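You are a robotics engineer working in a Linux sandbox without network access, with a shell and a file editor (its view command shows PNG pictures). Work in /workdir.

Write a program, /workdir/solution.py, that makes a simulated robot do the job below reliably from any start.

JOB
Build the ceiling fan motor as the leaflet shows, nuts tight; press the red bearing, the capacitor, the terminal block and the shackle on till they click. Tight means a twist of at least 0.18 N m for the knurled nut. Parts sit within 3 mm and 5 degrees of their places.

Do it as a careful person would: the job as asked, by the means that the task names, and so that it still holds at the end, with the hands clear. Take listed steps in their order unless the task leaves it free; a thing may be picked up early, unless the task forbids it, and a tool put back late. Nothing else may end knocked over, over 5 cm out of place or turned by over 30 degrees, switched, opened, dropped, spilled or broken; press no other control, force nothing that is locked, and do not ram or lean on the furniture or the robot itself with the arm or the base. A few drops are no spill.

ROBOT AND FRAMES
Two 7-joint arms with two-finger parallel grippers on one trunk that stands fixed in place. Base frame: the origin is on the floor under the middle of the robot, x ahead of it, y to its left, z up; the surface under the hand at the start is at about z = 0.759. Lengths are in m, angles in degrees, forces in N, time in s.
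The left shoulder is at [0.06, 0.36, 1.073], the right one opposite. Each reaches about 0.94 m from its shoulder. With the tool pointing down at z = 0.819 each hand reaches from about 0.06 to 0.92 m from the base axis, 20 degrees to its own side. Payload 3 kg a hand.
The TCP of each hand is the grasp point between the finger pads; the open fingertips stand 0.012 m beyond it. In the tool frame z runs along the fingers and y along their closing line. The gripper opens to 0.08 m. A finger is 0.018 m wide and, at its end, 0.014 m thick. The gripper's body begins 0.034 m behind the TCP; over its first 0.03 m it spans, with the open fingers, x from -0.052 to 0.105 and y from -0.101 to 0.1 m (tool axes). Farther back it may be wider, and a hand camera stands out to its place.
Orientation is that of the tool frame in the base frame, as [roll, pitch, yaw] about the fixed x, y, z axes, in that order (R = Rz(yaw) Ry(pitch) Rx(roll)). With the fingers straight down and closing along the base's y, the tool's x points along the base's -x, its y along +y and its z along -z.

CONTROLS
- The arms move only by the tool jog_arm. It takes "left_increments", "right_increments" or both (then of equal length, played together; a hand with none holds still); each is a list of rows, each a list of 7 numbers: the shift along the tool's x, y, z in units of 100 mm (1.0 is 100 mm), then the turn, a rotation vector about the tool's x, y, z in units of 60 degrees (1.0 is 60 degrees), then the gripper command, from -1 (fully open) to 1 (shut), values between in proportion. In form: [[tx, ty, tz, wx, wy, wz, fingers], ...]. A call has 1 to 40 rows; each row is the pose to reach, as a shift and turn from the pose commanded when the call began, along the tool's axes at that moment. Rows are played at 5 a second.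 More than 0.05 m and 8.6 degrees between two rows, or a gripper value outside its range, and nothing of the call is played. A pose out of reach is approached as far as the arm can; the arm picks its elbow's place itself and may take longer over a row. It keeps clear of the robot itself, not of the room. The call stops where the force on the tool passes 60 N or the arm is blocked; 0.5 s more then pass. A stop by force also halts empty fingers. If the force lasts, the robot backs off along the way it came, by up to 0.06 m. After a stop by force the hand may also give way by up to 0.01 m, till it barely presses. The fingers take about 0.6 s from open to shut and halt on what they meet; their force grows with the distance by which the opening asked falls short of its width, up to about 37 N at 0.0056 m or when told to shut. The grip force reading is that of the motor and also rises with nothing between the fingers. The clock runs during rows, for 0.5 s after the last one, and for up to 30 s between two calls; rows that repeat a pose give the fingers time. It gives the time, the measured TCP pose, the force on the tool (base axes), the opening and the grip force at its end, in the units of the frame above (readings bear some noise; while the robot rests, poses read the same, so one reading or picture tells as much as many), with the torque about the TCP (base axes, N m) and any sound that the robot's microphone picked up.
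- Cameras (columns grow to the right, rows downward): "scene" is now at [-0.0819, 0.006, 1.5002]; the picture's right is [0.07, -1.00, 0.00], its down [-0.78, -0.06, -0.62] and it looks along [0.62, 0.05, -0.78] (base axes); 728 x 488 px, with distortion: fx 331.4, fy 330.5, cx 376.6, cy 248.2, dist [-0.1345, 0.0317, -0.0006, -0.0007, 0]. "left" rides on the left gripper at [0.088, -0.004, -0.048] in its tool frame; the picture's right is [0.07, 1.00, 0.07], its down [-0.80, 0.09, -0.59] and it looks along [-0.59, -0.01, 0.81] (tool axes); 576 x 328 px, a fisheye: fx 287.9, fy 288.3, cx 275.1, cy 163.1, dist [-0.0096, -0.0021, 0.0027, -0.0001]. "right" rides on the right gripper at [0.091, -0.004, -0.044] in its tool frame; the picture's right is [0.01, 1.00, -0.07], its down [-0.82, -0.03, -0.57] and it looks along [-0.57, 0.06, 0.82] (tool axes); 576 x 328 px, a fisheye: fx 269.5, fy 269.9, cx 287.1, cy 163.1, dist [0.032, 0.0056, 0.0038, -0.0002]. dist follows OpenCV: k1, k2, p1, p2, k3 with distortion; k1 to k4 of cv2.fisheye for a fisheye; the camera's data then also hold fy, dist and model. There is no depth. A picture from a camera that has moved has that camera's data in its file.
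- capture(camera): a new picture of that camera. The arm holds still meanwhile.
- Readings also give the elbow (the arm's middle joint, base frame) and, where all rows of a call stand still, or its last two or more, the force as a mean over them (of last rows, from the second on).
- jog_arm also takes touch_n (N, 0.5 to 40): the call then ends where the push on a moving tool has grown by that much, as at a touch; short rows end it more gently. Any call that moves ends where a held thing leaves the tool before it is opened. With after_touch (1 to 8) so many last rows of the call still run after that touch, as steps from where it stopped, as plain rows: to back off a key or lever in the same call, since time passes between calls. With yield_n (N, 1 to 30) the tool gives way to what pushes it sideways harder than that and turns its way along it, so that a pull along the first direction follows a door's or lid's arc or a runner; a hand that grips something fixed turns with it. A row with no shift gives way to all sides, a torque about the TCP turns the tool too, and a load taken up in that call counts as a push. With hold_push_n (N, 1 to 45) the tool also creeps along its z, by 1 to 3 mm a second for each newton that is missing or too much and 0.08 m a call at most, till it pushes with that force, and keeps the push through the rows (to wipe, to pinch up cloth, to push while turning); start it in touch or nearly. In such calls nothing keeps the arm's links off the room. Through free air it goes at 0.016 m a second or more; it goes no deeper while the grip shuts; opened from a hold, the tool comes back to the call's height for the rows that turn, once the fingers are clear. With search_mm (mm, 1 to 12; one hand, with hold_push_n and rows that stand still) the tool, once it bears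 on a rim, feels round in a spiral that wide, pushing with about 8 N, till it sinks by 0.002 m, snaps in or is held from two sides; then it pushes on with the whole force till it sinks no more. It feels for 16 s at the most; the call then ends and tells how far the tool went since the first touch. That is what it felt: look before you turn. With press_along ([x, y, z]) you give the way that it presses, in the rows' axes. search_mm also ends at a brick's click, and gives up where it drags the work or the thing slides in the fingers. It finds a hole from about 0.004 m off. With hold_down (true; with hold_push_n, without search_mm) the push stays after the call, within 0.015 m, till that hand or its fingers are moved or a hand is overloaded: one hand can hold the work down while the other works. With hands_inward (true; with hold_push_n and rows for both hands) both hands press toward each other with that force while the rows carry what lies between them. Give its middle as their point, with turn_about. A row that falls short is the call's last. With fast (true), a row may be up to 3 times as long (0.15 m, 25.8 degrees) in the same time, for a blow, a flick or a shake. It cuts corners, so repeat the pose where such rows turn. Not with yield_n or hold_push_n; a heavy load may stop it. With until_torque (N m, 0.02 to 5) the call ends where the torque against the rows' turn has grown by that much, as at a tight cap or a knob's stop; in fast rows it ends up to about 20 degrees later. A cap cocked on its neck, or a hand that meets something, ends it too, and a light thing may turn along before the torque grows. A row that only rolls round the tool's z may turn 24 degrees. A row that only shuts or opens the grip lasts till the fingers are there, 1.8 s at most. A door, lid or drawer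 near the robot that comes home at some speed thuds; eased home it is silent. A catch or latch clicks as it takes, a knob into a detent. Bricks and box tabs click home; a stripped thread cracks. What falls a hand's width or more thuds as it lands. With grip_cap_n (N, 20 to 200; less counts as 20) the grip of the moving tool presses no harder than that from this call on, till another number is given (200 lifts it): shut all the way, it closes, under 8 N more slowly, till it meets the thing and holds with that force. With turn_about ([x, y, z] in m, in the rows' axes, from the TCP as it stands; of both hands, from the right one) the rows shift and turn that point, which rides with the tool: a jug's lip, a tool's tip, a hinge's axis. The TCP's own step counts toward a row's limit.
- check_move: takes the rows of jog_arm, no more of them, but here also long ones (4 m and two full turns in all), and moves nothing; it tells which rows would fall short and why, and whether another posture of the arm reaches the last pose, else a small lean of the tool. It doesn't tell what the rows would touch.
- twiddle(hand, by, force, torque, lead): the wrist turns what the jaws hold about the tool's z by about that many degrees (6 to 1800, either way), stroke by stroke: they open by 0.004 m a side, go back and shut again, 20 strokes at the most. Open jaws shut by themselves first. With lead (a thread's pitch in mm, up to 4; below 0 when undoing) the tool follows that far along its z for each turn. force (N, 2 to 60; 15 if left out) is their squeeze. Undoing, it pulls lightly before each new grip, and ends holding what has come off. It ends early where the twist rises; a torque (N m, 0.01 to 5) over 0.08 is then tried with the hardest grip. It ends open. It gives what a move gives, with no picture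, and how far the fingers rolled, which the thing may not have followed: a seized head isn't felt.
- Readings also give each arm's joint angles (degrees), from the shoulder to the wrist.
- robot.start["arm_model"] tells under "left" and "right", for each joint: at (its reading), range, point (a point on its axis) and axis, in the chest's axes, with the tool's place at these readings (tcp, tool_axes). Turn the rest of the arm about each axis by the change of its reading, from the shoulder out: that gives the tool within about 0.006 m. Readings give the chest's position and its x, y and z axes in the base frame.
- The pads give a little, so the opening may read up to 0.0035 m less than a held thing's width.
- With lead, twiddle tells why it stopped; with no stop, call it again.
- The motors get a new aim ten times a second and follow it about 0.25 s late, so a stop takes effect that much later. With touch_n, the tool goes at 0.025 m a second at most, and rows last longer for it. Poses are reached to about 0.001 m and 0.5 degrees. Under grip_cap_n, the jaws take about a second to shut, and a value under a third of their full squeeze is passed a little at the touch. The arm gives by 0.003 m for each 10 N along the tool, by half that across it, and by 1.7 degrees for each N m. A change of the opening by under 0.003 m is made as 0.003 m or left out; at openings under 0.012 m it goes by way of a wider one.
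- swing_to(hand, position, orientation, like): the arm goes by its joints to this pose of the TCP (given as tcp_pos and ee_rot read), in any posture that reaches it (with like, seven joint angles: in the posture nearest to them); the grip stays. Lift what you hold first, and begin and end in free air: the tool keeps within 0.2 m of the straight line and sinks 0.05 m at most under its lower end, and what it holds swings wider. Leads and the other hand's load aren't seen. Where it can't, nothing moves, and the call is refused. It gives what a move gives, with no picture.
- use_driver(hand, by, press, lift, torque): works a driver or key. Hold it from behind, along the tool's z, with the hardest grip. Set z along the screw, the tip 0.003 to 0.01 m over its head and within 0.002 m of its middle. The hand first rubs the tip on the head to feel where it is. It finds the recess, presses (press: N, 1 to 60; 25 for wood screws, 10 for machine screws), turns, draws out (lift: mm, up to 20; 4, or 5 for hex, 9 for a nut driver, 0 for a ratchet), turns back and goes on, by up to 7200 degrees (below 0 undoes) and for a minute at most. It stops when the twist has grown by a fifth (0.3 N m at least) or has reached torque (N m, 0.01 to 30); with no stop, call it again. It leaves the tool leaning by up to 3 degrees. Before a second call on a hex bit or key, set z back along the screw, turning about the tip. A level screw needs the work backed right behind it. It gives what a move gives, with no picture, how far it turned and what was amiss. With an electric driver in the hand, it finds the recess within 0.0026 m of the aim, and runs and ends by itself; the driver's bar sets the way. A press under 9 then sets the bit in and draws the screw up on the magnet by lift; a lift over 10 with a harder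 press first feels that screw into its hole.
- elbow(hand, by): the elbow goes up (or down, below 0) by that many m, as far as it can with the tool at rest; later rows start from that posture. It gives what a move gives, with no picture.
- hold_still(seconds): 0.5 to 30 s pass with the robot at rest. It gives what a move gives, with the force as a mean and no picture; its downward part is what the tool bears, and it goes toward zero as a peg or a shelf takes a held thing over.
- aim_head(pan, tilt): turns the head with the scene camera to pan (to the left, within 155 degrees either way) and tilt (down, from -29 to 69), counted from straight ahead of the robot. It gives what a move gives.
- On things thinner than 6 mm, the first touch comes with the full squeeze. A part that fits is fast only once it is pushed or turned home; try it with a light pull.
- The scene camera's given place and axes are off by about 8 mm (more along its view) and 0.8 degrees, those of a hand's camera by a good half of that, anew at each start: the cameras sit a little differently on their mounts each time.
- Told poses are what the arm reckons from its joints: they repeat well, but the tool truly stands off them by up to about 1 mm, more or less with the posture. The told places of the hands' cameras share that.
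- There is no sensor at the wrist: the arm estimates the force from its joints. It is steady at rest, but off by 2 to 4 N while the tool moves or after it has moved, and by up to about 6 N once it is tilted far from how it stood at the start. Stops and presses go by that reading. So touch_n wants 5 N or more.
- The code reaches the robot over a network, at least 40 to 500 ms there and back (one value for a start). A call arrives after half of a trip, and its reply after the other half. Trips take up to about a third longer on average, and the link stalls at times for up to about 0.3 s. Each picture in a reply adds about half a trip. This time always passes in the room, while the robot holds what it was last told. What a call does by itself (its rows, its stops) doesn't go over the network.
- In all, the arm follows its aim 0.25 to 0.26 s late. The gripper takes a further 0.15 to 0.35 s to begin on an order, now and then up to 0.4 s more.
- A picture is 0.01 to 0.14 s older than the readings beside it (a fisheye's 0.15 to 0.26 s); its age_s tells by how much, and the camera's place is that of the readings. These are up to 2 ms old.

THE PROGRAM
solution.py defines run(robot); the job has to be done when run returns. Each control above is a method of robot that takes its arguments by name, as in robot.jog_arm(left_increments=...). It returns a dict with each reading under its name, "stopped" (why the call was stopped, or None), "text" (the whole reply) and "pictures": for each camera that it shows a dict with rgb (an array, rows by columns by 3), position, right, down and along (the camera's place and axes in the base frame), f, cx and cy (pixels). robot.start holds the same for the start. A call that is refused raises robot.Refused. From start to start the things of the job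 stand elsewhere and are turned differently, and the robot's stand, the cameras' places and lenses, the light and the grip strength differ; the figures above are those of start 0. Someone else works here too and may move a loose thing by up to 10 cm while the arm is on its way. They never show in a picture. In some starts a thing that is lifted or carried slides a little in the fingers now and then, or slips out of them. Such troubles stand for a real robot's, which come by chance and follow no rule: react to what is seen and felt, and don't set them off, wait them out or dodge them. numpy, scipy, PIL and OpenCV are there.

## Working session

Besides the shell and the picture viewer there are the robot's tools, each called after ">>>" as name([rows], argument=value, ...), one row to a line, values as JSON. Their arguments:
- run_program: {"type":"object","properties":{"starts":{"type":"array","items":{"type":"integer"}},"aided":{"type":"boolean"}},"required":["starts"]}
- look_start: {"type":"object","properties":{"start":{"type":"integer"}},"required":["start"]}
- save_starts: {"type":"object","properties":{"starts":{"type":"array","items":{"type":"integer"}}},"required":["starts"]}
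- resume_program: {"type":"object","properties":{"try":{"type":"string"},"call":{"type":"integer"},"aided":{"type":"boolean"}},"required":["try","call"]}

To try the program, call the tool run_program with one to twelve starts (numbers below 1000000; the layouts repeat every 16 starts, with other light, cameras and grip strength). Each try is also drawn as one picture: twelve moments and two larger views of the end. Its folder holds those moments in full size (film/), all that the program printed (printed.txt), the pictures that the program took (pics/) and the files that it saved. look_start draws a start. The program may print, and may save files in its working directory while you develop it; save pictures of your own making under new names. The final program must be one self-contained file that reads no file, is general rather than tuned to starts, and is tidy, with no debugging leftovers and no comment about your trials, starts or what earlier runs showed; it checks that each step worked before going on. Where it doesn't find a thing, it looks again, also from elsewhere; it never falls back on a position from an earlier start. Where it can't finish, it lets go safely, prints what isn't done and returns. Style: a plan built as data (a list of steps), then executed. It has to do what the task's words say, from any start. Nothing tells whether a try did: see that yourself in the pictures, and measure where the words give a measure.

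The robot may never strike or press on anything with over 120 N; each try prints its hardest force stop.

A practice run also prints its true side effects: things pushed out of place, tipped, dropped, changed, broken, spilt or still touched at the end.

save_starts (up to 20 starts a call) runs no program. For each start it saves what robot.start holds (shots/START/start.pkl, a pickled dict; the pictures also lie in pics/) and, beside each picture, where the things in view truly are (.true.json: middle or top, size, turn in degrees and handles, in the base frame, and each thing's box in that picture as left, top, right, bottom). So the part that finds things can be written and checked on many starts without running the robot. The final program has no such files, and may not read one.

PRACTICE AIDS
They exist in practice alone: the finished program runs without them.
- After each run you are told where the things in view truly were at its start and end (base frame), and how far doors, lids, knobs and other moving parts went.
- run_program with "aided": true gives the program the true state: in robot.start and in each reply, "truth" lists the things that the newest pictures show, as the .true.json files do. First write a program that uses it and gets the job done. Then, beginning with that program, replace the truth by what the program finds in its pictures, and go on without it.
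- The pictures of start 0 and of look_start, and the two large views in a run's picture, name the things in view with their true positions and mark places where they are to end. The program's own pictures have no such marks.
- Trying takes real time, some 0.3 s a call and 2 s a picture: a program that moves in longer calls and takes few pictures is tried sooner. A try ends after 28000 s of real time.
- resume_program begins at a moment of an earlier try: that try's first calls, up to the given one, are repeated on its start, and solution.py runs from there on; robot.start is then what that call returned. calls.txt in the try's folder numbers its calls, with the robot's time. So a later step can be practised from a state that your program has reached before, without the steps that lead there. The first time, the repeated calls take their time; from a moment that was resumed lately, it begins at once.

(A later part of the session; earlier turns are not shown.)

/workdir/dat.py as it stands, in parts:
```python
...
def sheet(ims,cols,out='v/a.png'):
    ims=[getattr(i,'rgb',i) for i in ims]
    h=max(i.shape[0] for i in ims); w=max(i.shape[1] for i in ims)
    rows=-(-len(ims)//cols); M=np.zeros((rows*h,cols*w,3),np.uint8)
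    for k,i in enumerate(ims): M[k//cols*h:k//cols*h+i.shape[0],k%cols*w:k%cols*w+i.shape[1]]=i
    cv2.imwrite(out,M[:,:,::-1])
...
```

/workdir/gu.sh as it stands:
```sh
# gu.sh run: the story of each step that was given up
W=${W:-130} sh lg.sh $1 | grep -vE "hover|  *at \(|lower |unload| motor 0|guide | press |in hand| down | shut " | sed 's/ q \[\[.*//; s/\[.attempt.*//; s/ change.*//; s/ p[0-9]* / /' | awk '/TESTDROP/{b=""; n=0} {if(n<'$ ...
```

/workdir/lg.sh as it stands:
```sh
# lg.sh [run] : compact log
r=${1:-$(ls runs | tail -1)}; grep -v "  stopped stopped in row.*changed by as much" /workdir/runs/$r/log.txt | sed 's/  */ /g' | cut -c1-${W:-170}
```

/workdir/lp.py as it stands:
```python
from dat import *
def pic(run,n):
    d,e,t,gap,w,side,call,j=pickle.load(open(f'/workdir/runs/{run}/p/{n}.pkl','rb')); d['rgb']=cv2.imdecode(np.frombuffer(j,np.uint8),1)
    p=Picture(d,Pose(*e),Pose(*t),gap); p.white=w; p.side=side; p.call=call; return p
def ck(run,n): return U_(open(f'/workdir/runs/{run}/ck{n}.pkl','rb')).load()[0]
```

>>> run_program(starts=[55,56,57,58,59,60,61,62,63,64,66,67])

```text
start 55: the program ran to its end; ended at 2561 s after 1237 calls; force stops 0; side effects: none; picture: runs/045_start55/film.png
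truly, at the start (base frame, m): rotor ring middle [0.555, -0.267, 0.767], turned -93.0 degrees; rewound stator middle [0.551, -0.438, 0.819], turned -93.0 degrees; brass spacer middle [0.433, -0.325, 0.765], turned -93.0 degrees; blue sealed bearing middle [0.435, -0.27, 0.764], turned -93.0 degrees; upper motor cover middle [0.434, 0.312, 0.779], turned 158.0 degrees; red fibre washer middle [0.519, 0.158, 0.769], turned -23.0 degrees; red fibre washer middle [0.516, 0.111, 0.769], turned -156.0 degrees; red fibre washer middle [0.48, 0.164, 0.769], turned 175.0 degrees; red fibre washer middle [0.476, 0.118, 0.769], turned 175.0 degrees; black nylon collar middle [0.324, -0.468, 0.766], turned -120.0 degrees; capacitor carrier middle [0.362, -0.262, 0.778], turned -93.0 degrees; red sealed bearing middle [0.438, -0.21, 0.764], turned -93.0 degrees; knurled nut middle [0.395, 0.17, 0.771], turned -49.0 degrees; knurled nut middle [0.404, 0.123, 0.771], turned 113.0 degrees; knurled nut middle [0.332, 0.188, 0.771], turned -41.0 degrees; knurled nut middle [0.321, 0.112, 0.771], turned -112.0 degrees
truly, at the end (base frame, m): rewound stator middle [0.449, -0.05, 0.838], turned -93.0 degrees; upper motor cover middle [0.448, -0.05, 0.822], turned 177.0 degrees; red fibre washer middle [0.517, 0.011, 0.81], turned -155.0 degrees; red fibre washer middle [0.51, -0.119, 0.81], turned 150.0 degrees; red fibre washer middle [0.387, 0.017, 0.81], turned 109.0 degrees; black nylon collar middle [0.449, -0.05, 0.848], turned -127.0 degrees; capacitor carrier middle [0.45, -0.05, 0.866], turned -91.0 degrees; knurled nut middle [0.517, 0.011, 0.822], turned -133.0 degrees; knurled nut middle [0.38, -0.112, 0.823], turned 33.0 degrees; knurled nut middle [0.387, 0.018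, 0.823], turned -140.0 degrees; knurled nut middle [0.51, -0.119, 0.822], turned 162.0 degrees; can capacitor middle [0.449, -0.086, 0.883], turned -129.0 degrees; terminal block middle [0.45, -0.012, 0.869], turned -92.0 degrees; hanging shackle middle [0.449, -0.05, 0.905], turned 87.0 degrees; wound stator middle [0.7, 0.308, 0.892], turned 129.0 degrees; motor parts board middle [0.477, -0.347, 0.764], turned -93.0 degrees
The motor is built.
sounds 175:snap 1039:snap 1096:snap 1214:snap | notes ['44:NOTE height -0.51 (0.9 0.8 7.5) ', '82:NOTE height -1.11 (-5.0 -1.7 10.1) ', '440:SLID 0.65 (-0.1 0.0 0.5) 0.00 0.64', '606:SLID 0.65 (-0.1 0.0 0.5) 0.00 0.59', '681:SLID 0.54 (0.0 0.0 0.5) 0.00 0.51'] | maxF 23 pics 226 cpu 196

start 56: the program ran to its end; ended at 2122 s after 1267 calls; force stops 1, the hardest at 60 N; side effects: none; picture: runs/045_start56/film.png
truly, at the start (base frame, m): rotor ring middle [0.549, -0.151, 0.771], turned -91.0 degrees; rewound stator middle [0.551, -0.322, 0.823], turned -91.0 degrees; brass spacer middle [0.429, -0.213, 0.768], turned -91.0 degrees; blue sealed bearing middle [0.429, -0.158, 0.768], turned -91.0 degrees; upper motor cover middle [0.447, 0.432, 0.782], turned -113.0 degrees; red fibre washer middle [0.521, 0.258, 0.772], turned 173.0 degrees; red fibre washer middle [0.516, 0.211, 0.772], turned -171.0 degrees; red fibre washer middle [0.479, 0.26, 0.772], turned 173.0 degrees; red fibre washer middle [0.475, 0.22, 0.772], turned 2.0 degrees; black nylon collar middle [0.313, -0.292, 0.77], turned -11.0 degrees; capacitor carrier middle [0.356, -0.153, 0.781], turned -91.0 degrees; red sealed bearing middle [0.43, -0.098, 0.768], turned -91.0 degrees; knurled nut middle [0.307, 0.215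, 0.765], turned 98.0 degrees; knurled nut middle [0.384, 0.224, 0.774], turned -155.0 degrees; knurled nut middle [0.299, 0.098, 0.765], turned -27.0 degrees; knurled nut middle [0.341, 0.211, 0.774], turned -11.0 degrees
truly, at the end (base frame, m): rewound stator middle [0.435, 0.063, 0.841], turned -90.0 degrees; upper motor cover middle [0.435, 0.062, 0.825], turned -91.0 degrees; red fibre washer middle [0.498, -0.004, 0.813], turned 141.0 degrees; red fibre washer middle [0.371, 0.129, 0.813], turned 138.0 degrees; red fibre washer middle [0.502, 0.126, 0.813], turned 32.0 degrees; capacitor carrier middle [0.436, 0.063, 0.869], turned -90.0 degrees; knurled nut middle [0.502, 0.125, 0.826], turned 26.0 degrees; knurled nut middle [0.372, 0.129, 0.826], turned -131.0 degrees; knurled nut middle [0.498, -0.005, 0.826], turned -115.0 degrees; knurled nut middle [0.368, -0.001, 0.826], turned -82.0 degrees; can capacitor middle [0.435, 0.027, 0.887], turned 50.0 degrees; terminal block middle [0.436, 0.101, 0.872], turned 91.0 degrees; hanging shackle middle [0.435, 0.063, 0.909], turned 89.0 degrees; wound stator middle [0.674, 0.429, 0.895], turned 131.0 degrees; motor parts board middle [0.473, -0.234, 0.767], turned -91.0 degrees; left start button middle [0.598, 0.592, 0.764], slid to -0.0 (shut 0.0, open 0.004)
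truly, parts that move: left start button slides from 0 (shut) to 4 (open) mm: -0 at the start, -0 to -0 on the way, -0 at the end
The motor is built.
sounds 183:snap 1098:snap 1159:snap 1243:snap | notes ['42:NOTE height -0.81 (-0.6 1.5 7.3) ', '80:NOTE height -0.32 (-2.3 -1.1 6.3) ', '218:SLID 0.77 (0.0 0.0 1.0) 0.00 0.76', '479:SLID 0.51 (-0.1 0.0 0.5) 0.00 0.49', '512:SLID 0.52 (0.0 0.1 0.5) 0.00 0.50'] | maxF 39 pics 228 cpu 183

start 57: the program ran to its end; ended at 1283 s after 778 calls; force stops 0; side effects: none; picture: runs/045_start57/film.png
truly, at the start (base frame, m): rotor ring middle [0.598, -0.232, 0.785], turned -96.0 degrees; rewound stator middle [0.584, -0.403, 0.837], turned -96.0 degrees; brass spacer middle [0.472, -0.283, 0.783], turned -96.0 degrees; blue sealed bearing middle [0.478, -0.228, 0.782], turned -96.0 degrees; upper motor cover middle [0.56, 0.339, 0.797], turned -144.0 degrees; red fibre washer middle [0.626, 0.172, 0.787], turned 141.0 degrees; red fibre washer middle [0.614, 0.127, 0.787], turned 145.0 degrees; red fibre washer middle [0.576, 0.178, 0.787], turned -177.0 degrees; red fibre washer middle [0.572, 0.133, 0.787], turned -179.0 degrees; black nylon collar middle [0.449, -0.461, 0.784], turned 114.0 degrees; capacitor carrier middle [0.406, -0.216, 0.796], turned -96.0 degrees; red sealed bearing middle [0.484, -0.168, 0.782], turned -96.0 degrees; knurled nut middle [0.519, 0.196, 0.789], turned -10.0 degrees; knurled nut middle [0.502, 0.143, 0.789], turned -22.0 degrees; knurled nut middle [0.424, 0.225, 0.789], turned 74.0 degrees; knurled nut middle [0.379, 0.049, 0.78], turned 178.0 degrees
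truly, at the end (base frame, m): rewound stator middle [0.506, -0.009, 0.856], turned -96.0 degrees; upper motor cover middle [0.506, -0.01, 0.84], turned -96.0 degrees; red fibre washer middle [0.563, -0.081, 0.828], turned 75.0 degrees; red fibre washer middle [0.576, 0.048, 0.828], turned 168.0 degrees; red fibre washer middle [0.448, 0.062, 0.828], turned 148.0 degrees; red fibre washer middle [0.637, -0.058, 0.769], turned 152.0 degrees; black nylon collar middle [0.449, -0.461, 0.784], turned 114.0 degrees; capacitor carrier middle [0.406, -0.216, 0.796], turned -96.0 degrees; knurled nut middle [0.519, 0.196, 0.789], turned -10.0 degrees; knurled nut middle [0.502, 0.143, 0.789], turned -22.0 degrees; knurled nut middle [0.424, 0.225, 0.789], turned 74.0 degrees; knurled nut middle [0.379, 0.049, 0.78], turned 178.0 degrees; can capacitor middle [0.368, -0.348, 0.791], turned 3.0 degrees; terminal block middle [0.466, -0.381, 0.787], turned -132.0 degrees; hanging shackle middle [0.398, -0.433, 0.79], turned -143.0 degrees; wound stator middle [0.776, 0.334, 0.909], turned 125.0 degrees
press in the red bearing: the red bearing has moved
put on washer 4: the left arm did not get through (stopped in row 13 (left hand): the held thing left the tool; the commanded pose is now the measured one)
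put on washer 4: the washer is not home
put on washer 4: the washer is not where it seemed to be
put on washer 4: the washer is not to be seen
put on washer 4: the washer is not home
put on washer 4: the washer is not to be seen
Not done: put on washer 4; put on nut 1; put on nut 2; put on nut 3; put on nut 4; tighten the nuts; slide on the collar; slide on the carrier; press on the terminal block; press on the capacitor; set the carrier straight; press on the shackle; see that the carrier is still straight
sounds 191:snap | notes ['42:NOTE height -0.68 (-3.0 1.9 8.3) ', '79:NOTE height -1.06 (-1.5 0.7 6.3) '] | maxF 21 pics 175 cpu 160

start 58: the program ran to its end; ended at 1737 s after 1042 calls; force stops 0; side effects: none; picture: runs/045_start58/film.png
truly, at the start (base frame, m): rotor ring middle [0.551, -0.125, 0.785], turned -84.0 degrees; rewound stator middle [0.572, -0.295, 0.837], turned -84.0 degrees; brass spacer middle [0.438, -0.2, 0.783], turned -84.0 degrees; blue sealed bearing middle [0.433, -0.145, 0.782], turned -84.0 degrees; upper motor cover middle [0.36, 0.443, 0.797], turned 87.0 degrees; red fibre washer middle [0.484, 0.284, 0.787], turned 173.0 degrees; red fibre washer middle [0.482, 0.236, 0.787], turned 4.0 degrees; red fibre washer middle [0.437, 0.275, 0.787], turned 165.0 degrees; red fibre washer middle [0.439, 0.226, 0.787], turned -179.0 degrees; black nylon collar middle [0.375, -0.339, 0.784], turned 12.0 degrees; capacitor carrier middle [0.359, -0.148, 0.796], turned -84.0 degrees; red sealed bearing middle [0.426, -0.086, 0.782], turned -84.0 degrees; knurled nut middle [0.339, 0.279, 0.789], turned -12.0 degrees; knurled nut middle [0.374, 0.233, 0.789], turned -30.0 degrees; knurled nut middle [0.256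, 0.257, 0.78], turned 47.0 degrees; knurled nut middle [0.317, 0.211, 0.789], turned 117.0 degrees
truly, at the end (base frame, m): rewound stator middle [0.415, 0.073, 0.856], turned -84.0 degrees; upper motor cover middle [0.415, 0.073, 0.84], turned 96.0 degrees; red fibre washer middle [0.486, 0.016, 0.828], turned 112.0 degrees; red fibre washer middle [0.473, 0.145, 0.828], turned 12.0 degrees; red fibre washer middle [0.343, 0.131, 0.828], turned 124.0 degrees; red fibre washer middle [0.357, 0.002, 0.828], turned 28.0 degrees; black nylon collar middle [0.375, -0.339, 0.784], turned 12.0 degrees; capacitor carrier middle [0.359, -0.148, 0.796], turned -84.0 degrees; knurled nut middle [0.339, 0.28, 0.789], turned -12.0 degrees; knurled nut middle [0.374, 0.234, 0.789], turned -30.0 degrees; knurled nut middle [0.486, 0.016, 0.846], turned 48.0 degrees; knurled nut middle [0.343, 0.132, 0.846], turned 113.0 degrees; can capacitor middle [0.352, -0.374, 0.791], turned -120.0 degrees; terminal block middle [0.331, -0.311, 0.787], turned -80.0 degrees; hanging shackle middle [0.451, -0.248, 0.79], turned 91.0 degrees; wound stator middle [0.609, 0.466, 0.91], turned 137.0 degrees
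put on nut 3: the nut is not where it seemed to be
put on nut 3: the nut is not to be seen
put on nut 3: the nut is not to be seen
put on nut 3: the nut is not to be seen
put on nut 3: the nut is not to be seen
put on nut 3: the nut is not to be seen
Not done: put on nut 3; put on nut 4; tighten the nuts; slide on the collar; slide on the carrier; press on the terminal block; press on the capacitor; set the carrier straight; press on the shackle; see that the carrier is still straight
sounds 168:snap | notes ['41:NOTE height 0.23 (-3.2 1.3 11.0) ', '76:NOTE height 0.14 (-2.6 -1.2 8.4) ', '193:SLID 0.76 (0.0 0.0 1.0) 0.00 0.64', '247:missing blue bearing [np.float64(0.00907', '260:SLID 0.63 (-0.1 0.0 0.5) 0.00 0.62', '375:SLID 0.61 (0.0 0.0 0.5) 0.00 0.60', '541:SLID 0.64 (-0.2 0.0 0.4) 0.00 0.64', '578:SLID 0.56 (-0.1 0.0 0.5) 0.00 0.48'] | maxF 23 pics 260 cpu 513

start 59: the program ran to its end; ended at 2028 s after 1239 calls; force stops 0; side effects: none; picture: runs/045_start59/film.png
truly, at the start (base frame, m): rotor ring middle [0.691, -0.207, 0.778], turned -95.0 degrees; rewound stator middle [0.677, -0.378, 0.83], turned -95.0 degrees; brass spacer middle [0.565, -0.258, 0.776], turned -95.0 degrees; blue sealed bearing middle [0.571, -0.204, 0.775], turned -95.0 degrees; upper motor cover middle [0.597, 0.475, 0.79], turned -72.0 degrees; red fibre washer middle [0.688, 0.219, 0.78], turned -44.0 degrees; red fibre washer middle [0.688, 0.167, 0.78], turned -28.0 degrees; red fibre washer middle [0.644, 0.221, 0.78], turned -178.0 degrees; red fibre washer middle [0.642, 0.178, 0.78], turned 11.0 degrees; black nylon collar middle [0.458, -0.405, 0.777], turned 136.0 degrees; capacitor carrier middle [0.498, -0.192, 0.789], turned -95.0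 degrees; red sealed bearing middle [0.576, -0.144, 0.775], turned -95.0 degrees; knurled nut middle [0.481, 0.259, 0.782], turned -24.0 degrees; knurled nut middle [0.566, 0.164, 0.782], turned -170.0 degrees; knurled nut middle [0.496, 0.18, 0.782], turned 81.0 degrees; knurled nut middle [0.471, 0.097, 0.773], turned -103.0 degrees
truly, at the end (base frame, m): rewound stator middle [0.598, 0.016, 0.849], turned -103.0 degrees; upper motor cover middle [0.598, 0.015, 0.833], turned -103.0 degrees; red fibre washer middle [0.676, 0.064, 0.821], turned -12.0 degrees; red fibre washer middle [0.646, -0.063, 0.821], turned -92.0 degrees; red fibre washer middle [0.52, -0.033, 0.821], turned -141.0 degrees; red fibre washer middle [0.549, 0.094, 0.821], turned -36.0 degrees; capacitor carrier middle [0.598, 0.016, 0.876], turned -102.0 degrees; knurled nut middle [0.647, -0.063, 0.833], turned -85.0 degrees; knurled nut middle [0.52, -0.033, 0.833], turned -175.0 degrees; knurled nut middle [0.549, 0.094, 0.833], turned -8.0 degrees; knurled nut middle [0.676, 0.064, 0.833], turned 141.0 degrees; can capacitor middle [0.59, -0.019, 0.894], turned 37.0 degrees; terminal block middle [0.606, 0.053, 0.879], turned -101.0 degrees; hanging shackle middle [0.598, 0.016, 0.916], turned 77.0 degrees; wound stator middle [0.865, 0.36, 0.902], turned 126.0 degrees; motor parts board middle [0.608, -0.283, 0.775], turned -95.0 degrees
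press on the terminal block: the terminal block has moved
The motor is built.
sounds 180:snap 1076:snap 1130:snap 1216:snap | notes ['39:NOTE height -0.41 (-2.3 0.5 8.1) ', '78:NOTE height 0.38 (1.7 -0.3 5.4) ', '427:SLID 0.61 (-0.1 0.1 0.5) 0.00 0.60', '638:SLID 0.57 (0.0 0.0 0.5) 0.00 0.57', '898:NOTE swing off (0.7 0.1 -0.6 -0.1 0.3 0.'] | maxF 36 pics 223 cpu 180

start 60: the program ran to its end; ended at 561 s after 367 calls; force stops 1, the hardest at 140 N; side effects: none; picture: runs/045_start60/film.png
truly, at the start (base frame, m): rotor ring middle [0.54, -0.202, 0.784], turned -91.0 degrees; rewound stator middle [0.541, -0.373, 0.836], turned -91.0 degrees; brass spacer middle [0.419, -0.263, 0.782], turned -91.0 degrees; blue sealed bearing middle [0.42, -0.208, 0.781], turned -91.0 degrees; upper motor cover middle [0.406, 0.404, 0.795], turned -130.0 degrees; red fibre washer middle [0.527, 0.232, 0.785], turned 29.0 degrees; red fibre washer middle [0.526, 0.184, 0.785], turned 179.0 degrees; red fibre washer middle [0.475, 0.231, 0.785], turned 179.0 degrees; red fibre washer middle [0.476, 0.184, 0.785], turned -170.0 degrees; black nylon collar middle [0.371, -0.465, 0.779], turned -165.0 degrees; capacitor carrier middle [0.347, -0.202, 0.795], turned -91.0 degrees; red sealed bearing middle [0.421, -0.148, 0.781], turned -91.0 degrees; knurled nut middle [0.4, 0.25, 0.788], turned 72.0 degrees; knurled nut middle [0.418, 0.175, 0.788], turned 77.0 degrees; knurled nut middle [0.303, 0.172, 0.788], turned -74.0 degrees; knurled nut middle [0.342, 0.257, 0.788], turned 53.0 degrees
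truly, at the end (base frame, m): rotor ring middle [0.463, -0.012, 0.826], turned -145.0 degrees; rewound stator middle [0.541, -0.373, 0.836], turned -91.0 degrees; brass spacer middle [0.419, -0.263, 0.782], turned -91.0 degrees; blue sealed bearing middle [0.42, -0.208, 0.781], turned -91.0 degrees; upper motor cover middle [0.406, 0.404, 0.795], turned -130.0 degrees; red fibre washer middle [0.527, 0.232, 0.785], turned 29.0 degrees; red fibre washer middle [0.526, 0.184, 0.785], turned 179.0 degrees; red fibre washer middle [0.475, 0.231, 0.785], turned 179.0 degrees; red fibre washer middle [0.476, 0.184, 0.785], turned -170.0 degrees; black nylon collar middle [0.371, -0.465, 0.779], turned -165.0 degrees; capacitor carrier middle [0.347, -0.202, 0.795], turned -91.0 degrees; red sealed bearing middle [0.431, 0.012, 0.799], turned -90.0 degrees; knurled nut middle [0.4, 0.25, 0.788], turned 72.0 degrees; knurled nut middle [0.418, 0.175, 0.788], turned 77.0 degrees; knurled nut middle [0.303, 0.172, 0.788], turned -74.0 degrees; knurled nut middle [0.342, 0.257, 0.788], turned 53.0 degrees
lay in the rotor ring: the right arm did not get through (stopped in row 7 (right hand): the held thing left the tool; the commanded pose is now the measured one)
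lay in the rotor ring: the right arm did not get through (stopped in row 7 (right hand): the held thing left the tool; the commanded pose is now the measured one)
lay in the rotor ring: the right arm did not get through (stopped in row 6 (right hand): the held thing left the tool; the commanded pose is now the measured one)
lay in the rotor ring: the right arm did not get through (stopped in row 6 (right hand): the held thing left the tool; the commanded pose is now the measured one)
lay in the rotor ring: the right arm did not get through (stopped in row 13 (right hand): the force on the tool passed its limit at 140 N (the readings are from after the stop); the commanded pose is now the measured one)
lay in the rotor ring: the right arm did not get through (stopped in row 5 (right hand): the held thing left the tool; the commanded pose is now the measured one)
Not done: lay in the rotor ring; stand the stator in the bearing; slide on the brass spacer; slide on the blue bearing; put on the upper cover; put on washer 1; put on washer 2; put on washer 3; put on washer 4; put on nut 1; put on nut 2; put on nut 3; put on nut 4; tighten the nuts; slide on the collar; slide on the carrier; press on the terminal block; press on the capacitor; set the carrier straight; press on the shackle; see that the carrier is still straight
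sounds 174:snap | notes ['42:NOTE height -0.17 (0.6 -3.4 7.8) ', '80:NOTE height 1.27 (-1.4 1.5 7.3) ', '153:SLID 0.86 (-0.1 0.0 0.5) 0.00 0.84', '324:NOTE swing off (-1.7 0.3 1.3 0.6 -0.6 -1', '356:SLID 0.43 (0.0 -0.1 5.5) 0.00 0.22'] | maxF 27 pics 94 cpu 107

start 61: the program ran to its end; ended at 1088 s after 627 calls; force stops 0; side effects: none; picture: runs/045_start61/film.png
truly, at the start (base frame, m): rotor ring middle [0.564, -0.187, 0.78], turned -87.0 degrees; rewound stator middle [0.575, -0.358, 0.832], turned -87.0 degrees; brass spacer middle [0.447, -0.256, 0.778], turned -87.0 degrees; blue sealed bearing middle [0.445, -0.201, 0.777], turned -87.0 degrees; upper motor cover middle [0.4, 0.368, 0.791], turned -82.0 degrees; red fibre washer middle [0.509, 0.231, 0.78], turned 179.0 degrees; red fibre washer middle [0.511, 0.188, 0.78], turned -19.0 degrees; red fibre washer middle [0.464, 0.229, 0.78], turned -8.0 degrees; red fibre washer middle [0.457, 0.187, 0.78], turned -29.0 degrees; black nylon collar middle [0.47, -0.434, 0.779], turned -144.0 degrees; capacitor carrier middle [0.372, -0.2, 0.791], turned -87.0 degrees; red sealed bearing middle [0.442, -0.141, 0.777], turned -87.0 degrees; knurled nut middle [0.392, 0.222, 0.783], turned -108.0 degrees; knurled nut middle [0.298, 0.102, 0.775], turned 172.0 degrees; knurled nut middle [0.314, 0.234, 0.783], turned -177.0 degrees; knurled nut middle [0.305, 0.02, 0.775], turned 102.0 degrees
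truly, at the end (base frame, m): rewound stator middle [0.44, 0.018, 0.851], turned -80.0 degrees; upper motor cover middle [0.44, 0.018, 0.836], turned -75.0 degrees; red fibre washer middle [0.509, 0.231, 0.78], turned 179.0 degrees; red fibre washer middle [0.542, 0.358, 0.78], turned -93.0 degrees; red fibre washer middle [0.464, 0.229, 0.78], turned -8.0 degrees; red fibre washer middle [0.457, 0.187, 0.78], turned -29.0 degrees; black nylon collar middle [0.47, -0.433, 0.779], turned -144.0 degrees; capacitor carrier middle [0.371, -0.199, 0.791], turned -87.0 degrees; knurled nut middle [0.392, 0.222, 0.783], turned -108.0 degrees; knurled nut middle [0.298, 0.102, 0.775], turned 172.0 degrees; knurled nut middle [0.314, 0.234, 0.783], turned -177.0 degrees; knurled nut middle [0.305, 0.02, 0.775], turned 102.0 degrees; can capacitor middle [0.438, -0.388, 0.786], turned 74.0 degrees; terminal block middle [0.361, -0.356, 0.782], turned -170.0 degrees; hanging shackle middle [0.338, -0.399, 0.785], turned 83.0 degrees; wound stator middle [0.655, 0.399, 0.905], turned 134.0 degrees
stand the stator in the bearing: the stator has shifted in the fingers
put on washer 1: the left arm did not get through (stopped in row 10 (left hand): the held thing left the tool; the commanded pose is now the measured one)
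put on washer 1: the washer is not home
put on washer 1: the washer is not where it seemed to be
put on washer 1: there is no way to grip the washer
put on washer 1: there is no way to grip the washer
put on washer 1: there is no way to grip the washer
Not done: put on washer 1; put on washer 2; put on washer 3; put on washer 4; put on nut 1; put on nut 2; put on nut 3; put on nut 4; tighten the nuts; slide on the collar; slide on the carrier; press on the terminal block; press on the capacitor; set the carrier straight; press on the shackle; see that the carrier is still straight
sounds 179:snap 506:thud | notes ['41:NOTE height -1.09 (-1.6 1.4 7.5) ', '76:NOTE height 0.29 (-1.6 -3.5 6.7) ', '239:SLID 0.14 (0.0 0.0 11.5) 0.00 0.10', '324:SLID 0.73 (-0.1 0.0 0.5) 0.00 0.73'] | maxF 48 pics 126 cpu 283

start 62: the program ran to its end; ended at 2301 s after 1299 calls; force stops 0; side effects: none; picture: runs/045_start62/film.png
truly, at the start (base frame, m): rotor ring middle [0.637, -0.185, 0.782], turned -84.0 degrees; rewound stator middle [0.658, -0.354, 0.834], turned -84.0 degrees; brass spacer middle [0.524, -0.26, 0.779], turned -84.0 degrees; blue sealed bearing middle [0.518, -0.205, 0.779], turned -84.0 degrees; upper motor cover middle [0.438, 0.441, 0.792], turned -23.0 degrees; red fibre washer middle [0.577, 0.22, 0.782], turned 1.0 degrees; red fibre washer middle [0.585, 0.174, 0.782], turned -173.0 degrees; red fibre washer middle [0.534, 0.219, 0.782], turned 15.0 degrees; red fibre washer middle [0.532, 0.164, 0.782], turned -149.0 degrees; black nylon collar middle [0.555, -0.415, 0.781], turned 31.0 degrees; capacitor carrier middle [0.445, -0.208, 0.792], turned -84.0 degrees; red sealed bearing middle [0.512, -0.145, 0.779], turned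 -84.0 degrees; knurled nut middle [0.378, 0.151, 0.785], turned 174.0 degrees; knurled nut middle [0.448, 0.134, 0.785], turned -38.0 degrees; knurled nut middle [0.365, 0.011, 0.776], turned -175.0 degrees; knurled nut middle [0.499, 0.197, 0.785], turned -118.0 degrees
truly, at the end (base frame, m): rewound stator middle [0.501, 0.014, 0.853], turned -85.0 degrees; upper motor cover middle [0.501, 0.014, 0.837], turned 5.0 degrees; red fibre washer middle [0.431, 0.074, 0.825], turned -40.0 degrees; red fibre washer middle [0.572, -0.045, 0.825], turned 105.0 degrees; red fibre washer middle [0.442, -0.056, 0.825], turned 41.0 degrees; red fibre washer middle [0.56, 0.085, 0.825], turned -152.0 degrees; capacitor carrier middle [0.502, 0.014, 0.88], turned -85.0 degrees; knurled nut middle [0.431, 0.073, 0.837], turned 89.0 degrees; knurled nut middle [0.442, -0.057, 0.837], turned -51.0 degrees; knurled nut middle [0.561, 0.084, 0.837], turned 95.0 degrees; knurled nut middle [0.572, -0.046, 0.837], turned 163.0 degrees; can capacitor middle [0.505, -0.021, 0.898], turned 49.0 degrees; terminal block middle [0.498, 0.052, 0.883], turned -84.0 degrees; hanging shackle middle [0.501, 0.014, 0.92], turned -85.0 degrees; wound stator middle [0.695, 0.406, 0.906], turned 137.0 degrees; motor parts board middle [0.571, -0.275, 0.779], turned -84.0 degrees
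press in the red bearing: the red bearing has moved
The motor is built.
sounds 190:snap 1104:snap 1180:snap 1276:snap | notes ['42:NOTE height -0.19 (-1.6 2.8 7.8) ', '77:NOTE height -0.32 (-1.5 -2.1 8.9) ', '441:SLID 0.69 (0.1 0.0 0.5) 0.00 0.64', '476:SLID 0.45 (0.0 0.0 0.5) 0.00 0.45', '609:SLID 0.63 (-0.1 0.0 0.5) 0.00 0.58'] | maxF 41 pics 225 cpu 183

start 63: the program ran to its end; ended at 2117 s after 1257 calls; force stops 0; side effects: none; picture: runs/045_start63/film.png
truly, at the start (base frame, m): rotor ring middle [0.617, -0.188, 0.78], turned -83.0 degrees; rewound stator middle [0.641, -0.358, 0.832], turned -83.0 degrees; brass spacer middle [0.506, -0.265, 0.778], turned -83.0 degrees; blue sealed bearing middle [0.499, -0.211, 0.777], turned -83.0 degrees; upper motor cover middle [0.382, 0.423, 0.791], turned -65.0 degrees; red fibre washer middle [0.524, 0.234, 0.78], turned 34.0 degrees; red fibre washer middle [0.528, 0.19, 0.78], turned -153.0 degrees; red fibre washer middle [0.485, 0.231, 0.78], turned -174.0 degrees; red fibre washer middle [0.49, 0.186, 0.78], turned -174.0 degrees; black nylon collar middle [0.425, -0.452, 0.779], turned -29.0 degrees; capacitor carrier middle [0.426, -0.214, 0.791], turned -83.0 degrees; red sealed bearing middle [0.492, -0.151, 0.777], turned -83.0 degrees; knurled nut middle [0.437, 0.219, 0.783], turned 174.0 degrees; knurled nut middle [0.431, 0.158, 0.783], turned 71.0 degrees; knurled nut middle [0.384, 0.207, 0.783], turned 119.0 degrees; knurled nut middle [0.324, 0.206, 0.775], turned -81.0 degrees
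truly, at the end (base frame, m): rewound stator middle [0.478, 0.01, 0.851], turned -83.0 degrees; upper motor cover middle [0.477, 0.01, 0.835], turned -84.0 degrees; red fibre washer middle [0.406, 0.067, 0.823], turned -7.0 degrees; red fibre washer middle [0.42, -0.062, 0.823], turned 167.0 degrees; red fibre washer middle [0.549, -0.049, 0.823], turned 153.0 degrees; red fibre washer middle [0.536, 0.081, 0.823], turned 66.0 degrees; black nylon collar middle [0.478, 0.01, 0.861], turned -27.0 degrees; capacitor carrier middle [0.478, 0.01, 0.879], turned -84.0 degrees; knurled nut middle [0.42, -0.062, 0.835], turned 155.0 degrees; knurled nut middle [0.549, -0.049, 0.835], turned -15.0 degrees; knurled nut middle [0.536, 0.08, 0.835], turned 32.0 degrees; knurled nut middle [0.406, 0.067, 0.835], turned -141.0 degrees; can capacitor middle [0.482, -0.026, 0.896], turned -47.0 degrees; terminal block middle [0.474, 0.048, 0.882], turned -84.0 degrees; hanging shackle middle [0.478, 0.01, 0.918], turned 96.0 degrees; wound stator middle [0.667, 0.403, 0.904], turned 138.0 degrees
The motor is built.
sounds 175:snap 1095:snap 1131:snap 1233:snap | notes ['39:NOTE height 0.60 (-3.1 5.3 8.9) ', '77:NOTE height -0.09 (-1.4 -1.0 8.1) ', '200:SLID 0.77 (0.0 0.0 0.5) 0.00 0.66', '470:SLID 0.46 (0.0 0.0 0.5) 0.00 0.43', '610:SLID 0.46 (-0.1 0.0 0.5) 0.00 0.46', '1066:SLID 0.62 (0.0 0.0 0.5) 0.00 0.61'] | maxF 42 pics 220 cpu 182

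start 64: the program ran to its end; ended at 2560 s after 1292 calls; force stops 0; side effects: none; picture: runs/045_start64/film.png
truly, at the start (base frame, m): rotor ring middle [0.569, -0.259, 0.776], turned -96.0 degrees; rewound stator middle [0.555, -0.429, 0.828], turned -96.0 degrees; brass spacer middle [0.443, -0.31, 0.773], turned -96.0 degrees; blue sealed bearing middle [0.449, -0.255, 0.773], turned -96.0 degrees; upper motor cover middle [0.51, 0.423, 0.787], turned -36.0 degrees; red fibre washer middle [0.567, 0.161, 0.777], turned 171.0 degrees; red fibre washer middle [0.557, 0.118, 0.777], turned -160.0 degrees; red fibre washer middle [0.52, 0.168, 0.777], turned 171.0 degrees; red fibre washer middle [0.51, 0.12, 0.777], turned -15.0 degrees; black nylon collar middle [0.357, -0.503, 0.771], turned -65.0 degrees; capacitor carrier middle [0.377, -0.243, 0.786], turned -96.0 degrees; red sealed bearing middle [0.455, -0.195, 0.773], turned -96.0 degrees; knurled nut middle [0.409, 0.229, 0.779], turned 176.0 degrees; knurled nut middle [0.355, 0.126, 0.779], turned 67.0 degrees; knurled nut middle [0.367, 0.192, 0.779], turned -47.0 degrees; knurled nut middle [0.368, 0.151, 0.779], turned -144.0 degrees
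truly, at the end (base frame, m): rewound stator middle [0.474, -0.037, 0.847], turned -96.0 degrees; upper motor cover middle [0.474, -0.037, 0.831], turned -7.0 degrees; red fibre washer middle [0.402, -0.095, 0.819], turned -150.0 degrees; red fibre washer middle [0.546, 0.021, 0.819], turned -157.0 degrees; red fibre washer middle [0.531, -0.109, 0.819], turned 130.0 degrees; red fibre washer middle [0.416, 0.035, 0.819], turned -48.0 degrees; black nylon collar middle [0.474, -0.037, 0.857], turned -71.0 degrees; capacitor carrier middle [0.474, -0.037, 0.874], turned -95.0 degrees; knurled nut middle [0.531, -0.109, 0.831], turned 87.0 degrees; knurled nut middle [0.546, 0.02, 0.831], turned -15.0 degrees; knurled nut middle [0.416, 0.035, 0.831], turned -32.0 degrees; knurled nut middle [0.402, -0.095, 0.831], turned -160.0 degrees; can capacitor middle [0.471, -0.073, 0.892], turned -133.0 degrees; terminal block middle [0.477, 0.001, 0.877], turned 86.0 degrees; hanging shackle middle [0.474, -0.037, 0.914], turned 84.0 degrees; wound stator middle [0.744, 0.308, 0.9], turned 126.0 degrees
The motor is built.
sounds 179:snap 1145:snap 1202:snap 1266:snap | notes ['39:NOTE height -0.28 (-1.6 1.3 4.8) ', '78:NOTE height 0.06 (-2.1 1.8 6.8) ', '1197:SLID 0.85 (0.0 0.0 1.0) 0.00 0.70'] | maxF 40 pics 234 cpu 193

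start 66: the program ran to its end; ended at 2259 s after 1310 calls; force stops 0; side effects: none; picture: runs/045_start66/film.png
truly, at the start (base frame, m): rotor ring middle [0.644, -0.184, 0.776], turned -86.0 degrees; rewound stator middle [0.658, -0.355, 0.828], turned -86.0 degrees; brass spacer middle [0.528, -0.255, 0.773], turned -86.0 degrees; blue sealed bearing middle [0.525, -0.2, 0.773], turned -86.0 degrees; upper motor cover middle [0.479, 0.397, 0.787], turned 138.0 degrees; red fibre washer middle [0.578, 0.251, 0.777], turned 27.0 degrees; red fibre washer middle [0.59, 0.204, 0.777], turned 157.0 degrees; red fibre washer middle [0.535, 0.247, 0.777], turned -175.0 degrees; red fibre washer middle [0.539, 0.202, 0.777], turned -175.0 degrees; black nylon collar middle [0.446, -0.351, 0.775], turned -88.0 degrees; capacitor carrier middle [0.451, -0.2, 0.786], turned -86.0 degrees; red sealed bearing middle [0.521, -0.14, 0.773], turned -86.0 degrees; knurled nut middle [0.475, 0.215, 0.779], turned 100.0 degrees; knurled nut middle [0.377, 0.045, 0.77], turned -76.0 degrees; knurled nut middle [0.413, 0.23, 0.779], turned -124.0 degrees; knurled nut middle [0.393, 0.178, 0.779], turned 98.0 degrees
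truly, at the end (base frame, m): rewound stator middle [0.516, 0.02, 0.846], turned -87.0 degrees; upper motor cover middle [0.515, 0.021, 0.831], turned 93.0 degrees; red fibre washer middle [0.577, 0.089, 0.818], turned 67.0 degrees; red fibre washer middle [0.583, -0.041, 0.819], turned 97.0 degrees; red fibre washer middle [0.453, -0.047, 0.819], turned -137.0 degrees; red fibre washer middle [0.447, 0.082, 0.819], turned 143.0 degrees; black nylon collar middle [0.516, 0.021, 0.857], turned -88.0 degrees; capacitor carrier middle [0.516, 0.021, 0.874], turned -88.0 degrees; knurled nut middle [0.584, -0.041, 0.831], turned 69.0 degrees; knurled nut middle [0.447, 0.082, 0.831], turned -131.0 degrees; knurled nut middle [0.454, -0.048, 0.831], turned -125.0 degrees; knurled nut middle [0.577, 0.089, 0.831], turned 10.0 degrees; can capacitor middle [0.517, -0.015, 0.892], turned 114.0 degrees; terminal block middle [0.515, 0.059, 0.877], turned 92.0 degrees; hanging shackle middle [0.569, -0.461, 0.777], turned 160.0 degrees; wound stator middle [0.726, 0.403, 0.9], turned 135.0 degrees
press on the shackle: the fingers missed the shackle
press on the shackle: the fingers missed the shackle
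press on the shackle: the fingers missed the shackle
press on the shackle: the fingers missed the shackle
press on the shackle: the fingers missed the shackle
press on the shackle: the right arm did not get through (stopped in row 16 (right hand): the arm was blocked (forearm on something outside); the commanded pose is now the measured one)
Not done: press on the shackle; see that the carrier is still straight
sounds 167:snap 1080:snap 1160:snap | notes ['42:NOTE height -0.07 (-4.0 3.0 6.8) ', '77:NOTE height 0.70 (-1.2 -2.3 8.7) ', '125:NOTE swing off (1.5 0.2 -1.2 -0.4 -0.1 0', '150:SLID 0.86 (0.0 0.0 0.5) 0.00 0.86', '432:SLID 0.64 (0.0 0.0 0.5) 0.00 0.61', '515:SLID 0.49 (0.0 0.0 0.5) 0.00 0.48', '1000:SLID 0.75 (0.1 0.0 0.5) 0.00 0.73'] | maxF 17 pics 236 cpu 236

start 67: the program ran to its end; ended at 2035 s after 1169 calls; force stops 0; side effects: none; picture: runs/045_start67/film.png
truly, at the start (base frame, m): rotor ring middle [0.589, -0.202, 0.769], turned -87.0 degrees; rewound stator middle [0.601, -0.373, 0.821], turned -87.0 degrees; brass spacer middle [0.472, -0.272, 0.767], turned -87.0 degrees; blue sealed bearing middle [0.469, -0.217, 0.766], turned -87.0 degrees; upper motor cover middle [0.425, 0.36, 0.781], turned 157.0 degrees; red fibre washer middle [0.54, 0.214, 0.771], turned 180.0 degrees; red fibre washer middle [0.542, 0.168, 0.771], turned 177.0 degrees; red fibre washer middle [0.489, 0.216, 0.771], turned -9.0 degrees; red fibre washer middle [0.491, 0.167, 0.771], turned 180.0 degrees; black nylon collar middle [0.347, -0.41, 0.764], turned 162.0 degrees; capacitor carrier middle [0.396, -0.216, 0.78], turned -87.0 degrees; red sealed bearing middle [0.466, -0.157, 0.766], turned -87.0 degrees; knurled nut middle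 [0.416, 0.196, 0.773], turned -62.0 degrees; knurled nut middle [0.319, 0.11, 0.764], turned -59.0 degrees; knurled nut middle [0.319, 0.204, 0.773], turned -155.0 degrees; knurled nut middle [0.356, 0.143, 0.773], turned 31.0 degrees
truly, at the end (base frame, m): can capacitor middle [0.5, -0.245, 0.785], turned -122.0 degrees; hanging shackle middle [0.503, -0.343, 0.774], turned -58.0 degrees; motor parts board middle [0.518, -0.289, 0.766], turned -87.0 degrees; ceiling fan leaflet middle [0.854, -0.306, 0.885], turned -87.0 degrees; ring stand middle [0.462, 0.003, 0.771], turned -87.0 degrees
press on the capacitor: there is no way for the left arm
press on the capacitor: there is no way for the left arm
press on the capacitor: there is no way for the left arm
press on the capacitor: there is no way for the left arm
press on the capacitor: there is no way for the left arm
press on the capacitor: there is no way for the left arm
The left hand could not be parked: there is no way for the left arm
The right hand could not be parked: there is no way for the left arm
Not done: press on the capacitor; set the carrier straight; press on the shackle; see that the carrier is still straight
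sounds 177:snap 1091:snap | notes ['43:NOTE height -0.40 (-1.4 -1.2 8.1) ', '81:NOTE height 0.65 (-2.3 -3.1 9.0) ', '404:SLID 0.62 (0.0 0.0 0.5) 0.00 0.61', '1153:check_move left hand would fall short: r', '1155:check_move left hand would fall short: r', '1157:check_move left hand would fall short: r', '1159:check_move left hand would fall short: r', '1161:check_move left hand would fall short: r', '1163:check_move left hand would fall short: r', '1166:check_move left hand would fall short: r', '1169:check_move left hand would fall short: r'] | maxF 31 pics 202 cpu 199
```

```bash
cd /workdir; F='s/ q \[\[.*//; s/\[.attempt.*//; s/ change.*//; s/the commanded pose.*//'; echo 58; W=150 sh lg.sh 045_start58 | awk '/==== done 13/{f=1} f' | sed "$F" | head -8; echo 67; W=330 sh lg.sh 045_start67 | awk '/==== done 19/{f=1} f' | grep -vE "lower|  *at \(" | sed 's/ change.*//' | awk '{print substr($0,1,($4=="check_move"||$4=="====")?330:130)}' | head -24; echo 60;  W=150 sh lg.sh 045_start60 | awk '/==== done 2/{f=1} f' | grep -E "plan|gripped|TROUBLE|rummaged|found|stopped" | grep -v TROUBLE | sed "$F" | cut -c1-130
```

```text
58
 594 897 p125 ==== done 13 put on nut 2
 600 907 p127 examine nut 0.19 (339.5 279.1 790.5) tilt 0.00 yaw -0.64
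 609 922 p130 rummaged nut 0.29 (341.1 278.0 793.0) 16.67 19
 615 962 p132 examine nut 0.22 (339.1 279.0 790.0) tilt 0.00 yaw -0.36
 624 978 p135 rummaged nut 0.21 (221.0 385.4 790.3) 38.16 20
 624 978 p135 found nut (338.8 279.6 788.5) tilt 0.00 [0.37, 0.53, 0.24, 0.47, 0.13, 0.33]
 630 1018 p137 examine nut 0.25 (339.4 278.9 789.9) tilt 0.00 yaw -0.33
 630 1018 p137 TROUBLE put on nut 3 the nut is not where it seemed to be 
67
1099 1916 p194 ==== done 19 press on the terminal block q [[44, 13, -2, 123, 1, 44, 59], [-13, -12, -1, 143, 0, 49, -13]]
1105 1925 p196 examine capacitor 0.64 (413.6 -355.6 775.6) tilt 90.00 yaw 79.41
1105 1925 p196 plan capacitor right cost 4.82 pitch 90.00 open 65.00 yaws -280.59 -0.00 tilts 15.00 15.00 rise 0.00
1108 1953 p197 hover 0.61 (-0.1 -0.1 0.0) -0.08 (-0.3 -0.1 0.0)
1110 1958 p197 down (-0.2 0.1 0.2) (0.2 -0.3 2.5) None
1111 1960 p197 gripped True 48.00 48.00 (-0.3 0.2 0.1) 35.10
1117 1969 p198 unload (1.0 -1.0 4.0) (501.2 -273.6 775.7)
1118 1970 p198 unload (1.1 -1.1 4.0) (501.2 -273.6 775.7)
1119 1971 p198 unload (1.1 -1.1 4.0) (501.1 -273.6 775.7)
1120 1972 p198 unload (1.1 -1.1 3.9) (501.1 -273.6 775.7)
1121 1973 p198 unload (1.1 -1.0 4.0) (501.1 -273.6 775.7)
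1131 1985 p200 examine capacitor 0.56 (504.9 -249.1 774.2) tilt 90.00 yaw -0.12
1131 1985 p200 plan capacitor left cost 56.44 pitch 60.00 open 34.00 yaws -90.12 -145.00 tilts 30.00 60.00 rise 0.00
1137 1998 p201 hover 0.24 (0.2 0.5 0.0) 0.63 (0.2 0.2 0.0)
1141 2005 p201 down (0.6 -0.2 0.1) (0.5 -1.7 1.8) None
1142 2007 p201 gripped True 26.00 27.00 (0.6 -0.2 0.3) 35.30
1148 2017 p202 unload (-0.3 2.7 2.3) (500.5 -245.2 763.6)
1153 2024 p202 check_move left hand would fall short: row 3, 4, 5, 6, 7, 8, 9, 10, 11, 12, 13, 14, 15, 16, 17, 18 (row 3: the arm would meet the other arm; short by 0.052 m and 8.0 degrees; another posture of the arm reaches the last pose)
1153 2024 p202 TROUBLE press on the capacitor there is no way for the left arm ['attempt', 'do', 'fetch', 'examine', 'views', 'tra
1155 2025 p202 check_move left hand would fall short: row 2, 3, 4, 5, 6, 7, 8, 9, 10, 11, 12, 13, 14, 15, 16, 17, 18 (row 2: the arm would meet the other arm; short by 0.008 m and 1.0 degrees; another posture of the arm reaches the last pose)
1155 2025 p202 TROUBLE press on the capacitor there is no way for the left arm ['attempt', 'do', 'fetch', 'examine', 'views', 'tra
1157 2026 p202 check_move left hand would fall short: row 2, 3, 4, 5, 6, 7, 8, 9, 10, 11, 12, 13, 14, 15, 16, 17, 18 (row 2: the arm would meet the other arm; short by 0.008 m and 1.0 degrees; another posture of the arm reaches the last pose)
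1157 2026 p202 TROUBLE press on the capacitor there is no way for the left arm ['attempt', 'do', 'fetch', 'examine', 'views', 'tra
1159 2027 p202 check_move left hand would fall short: row 2, 3, 4, 5, 6, 7, 8, 9, 10, 11, 12, 13, 14, 15, 16, 17, 18 (row 2: the arm would meet the other arm; short by 0.008 m and 1.0 degrees; another posture of the arm reaches the last pose)
60
 188 293 p46 plan rotor ring right cost 1.36 pitch 0.00 open 28.50 yaws -291.00 -291.12 tilts 0.00 0.00 rise 5.50
 194 304 p47 gripped True 11.10 11.50 (0.0 0.3 0.5) 52.90
 198 308 p48 stopped stopped in row 7 (right hand): the held thing left the tool; 
 213 330 p53 rummaged rotor ring 0.67 (521.6 -161.1 782.9) 0.00 17
 219 341 p55 plan rotor ring right cost 1.32 pitch 0.00 open 28.50 yaws -291.00 -291.11 tilts 0.00 0.00 rise 5.50
 225 352 p56 gripped True 10.70 11.50 (0.2 0.0 0.1) 53.30
 229 356 p57 stopped stopped in row 7 (right hand): the held thing left the tool; 
 244 378 p62 rummaged rotor ring 0.29 (501.3 -146.8 796.9) 12.87 18
 250 388 p64 plan rotor ring right cost 1.60 pitch 0.00 open 28.50 yaws -341.00 -341.03 tilts 0.00 0.00 rise 5.50
 256 398 p65 gripped True 11.40 11.50 (-0.3 -0.1 0.8) 52.40
 260 402 p66 stopped stopped in row 6 (right hand): the held thing left the tool; 
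 275 424 p71 rummaged rotor ring 0.65 (503.5 -161.5 783.1) 0.00 20
 281 434 p73 plan rotor ring right cost 2.59 pitch 0.00 open 28.50 yaws -11.00 -351.20 tilts 0.00 0.00 rise 5.50
 287 444 p74 gripped True 11.20 11.50 (-0.6 -0.3 0.7) 53.20
 291 448 p75 stopped stopped in row 6 (right hand): the held thing left the tool; 
 306 469 p80 rummaged rotor ring 0.65 (504.7 -164.5 783.0) 0.00 20
 312 480 p82 plan rotor ring right cost 2.99 pitch 0.00 open 28.50 yaws -311.00 -341.25 tilts 0.00 0.00 rise 5.50
 319 492 p83 gripped True 10.90 11.50 (0.3 0.2 0.1) 53.00
 323 497 p84 stopped stopped in row 13 (right hand): the force on the tool passed its limit at 140 N (the readings are from after 
 338 519 p89 rummaged rotor ring 0.54 (536.1 -91.5 807.5) 19.52 20
 344 529 p91 plan rotor ring right cost 4.34 pitch 0.00 open 28.50 yaws -28.56 -339.81 tilts 19.12 0.00 rise 5.50
 351 540 p92 gripped True 11.40 11.50 (-0.0 0.1 -0.0) 52.90
 359 550 p94 stopped stopped in row 5 (right hand): the held thing left the tool; 
```

```bash
cd /workdir; cat > t64.py <<'E'
from lp import *
L=[(60,47),(60,48),(60,61),(60,84),(60,93),(60,94),(58,126),(58,127),(58,136)]
sheet([cv2.putText(pic('045_start%d'%s,n).rgb.copy(),'%d/%d'%(s,n),(5,20),0,.6,(255,255,0),1) for s,n in L],3)
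E
python t64.py; for r in runs/04[135]_start*; do echo -n "${r#runs/} "; awk '/==== done 2 /{f=1} /==== done 3 /{f=0} f' $r/log.txt | awk '$4=="gripped"{printf "G%s/%s ",$6,$11} $4=="SLID"||$4=="in"{printf "%s %s %s %s %s|",$4,$5,$8,$9,$10} $4=="lower"{printf "F%s ",$12} $4=="stopped"{printf "STOP%s ",$8}' | cut -c1-110; echo; done
```

```text
041_start33 G11.00/60.60 SLID 0.80 0.5) 0.00 0.80|F0.4) 

041_start34 G11.10/60.60 in hand 0.0 0.0) 0.00|F-5.1) 

041_start35 G11.20/46.30 in hand 0.0 0.0) 0.00|F-1.2) 

041_start36 G11.20/42.70 SLID 0.76 3.0) 0.00 0.49|F-4.3) 

041_start37 G11.20/52.90 in hand 0.0 0.0) 0.00|F-2.9) 

041_start38 G11.20/54.20 in hand 0.0 0.0) 0.00|F-8.4) 

041_start39 G11.10/44.80 SLID 0.85 0.5) 0.00 0.82|F-0.1) 

041_start40 G11.10/45.70 SLID 0.84 0.5) 0.00 0.82|F-1.7) STOP1 

041_start41 G11.00/31.80 SLID 0.72 12.0) 0.00 0.50|F-10.5) 

041_start42 G11.20/36.00 in hand 0.0 0.0) 0.00|F3.5) 

041_start44 G11.10/51.90 in hand 0.0 0.0) 0.00|F-3.5) 

041_start45 G11.20/36.90 SLID 0.83 0.5) 0.00 0.82|F-0.8) 

043_start41 G11.00/32.10 SLID 0.74 17.0) 0.00 0.54|F-10.5) 

043_start43 G11.20/49.80 SLID 0.76 1.0) 0.00 0.74|F-7.8) 

043_start45 
043_start46 
043_start47 G11.20/39.90 SLID 0.81 0.5) 0.00 0.75|F-3.4) 

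043_start48 G10.80/54.10 in hand 0.0 0.0) 0.00|F2.6) 

043_start49 G11.20/47.00 in hand 0.0 0.0) 0.00|F1.0) 

043_start50 
043_start51 G11.10/37.50 SLID 0.77 1.0) 0.00 0.70|F-7.4) 

043_start52 G11.50/33.10 SLID 0.78 1.5) 0.00 0.73|F-2.4) 

043_start53 G11.10/55.00 in hand 0.0 0.0) 0.00|F-1.3) 

043_start54 G11.00/54.30 in hand 0.0 0.0) 0.00|F-0.6) 

045_start55 G11.00/47.90 in hand 0.0 0.0) 0.00|F2.3) 

045_start56 G11.30/48.40 SLID 0.77 1.0) 0.00 0.76|F-1.4) STOP2 

045_start57 G11.00/33.50 in hand 0.0 0.0) 0.00|F1.4) 

045_start58 G11.20/63.20 SLID 0.76 1.0) 0.00 0.64|F-2.7) 

045_start59 G11.00/55.80 in hand 0.0 0.0) 0.00|F0.7) 

045_start60 G11.10/52.90 STOP7 G10.70/53.30 STOP7 G11.40/52.40 STOP6 G11.20/53.20 STOP6 G10.90/53.00 STOP13 G11.40/52.90 S

045_start61 G11.00/57.10 in hand 0.0 0.0) 0.00|F-2.5) 

045_start62 G11.20/44.70 in hand 0.0 0.0) 0.00|F4.0) 

045_start63 G11.20/61.30 SLID 0.77 0.5) 0.00 0.66|F-0.4) 

045_start64 G11.00/38.40 in hand 0.0 0.0) 0.00|F-1.5) 

045_start66 G11.20/33.80 in hand 0.0 0.0) 0.00|F4.0) 

045_start67 G11.40/35.10 in hand 0.0 0.0) 0.00|F-4.1) 
```

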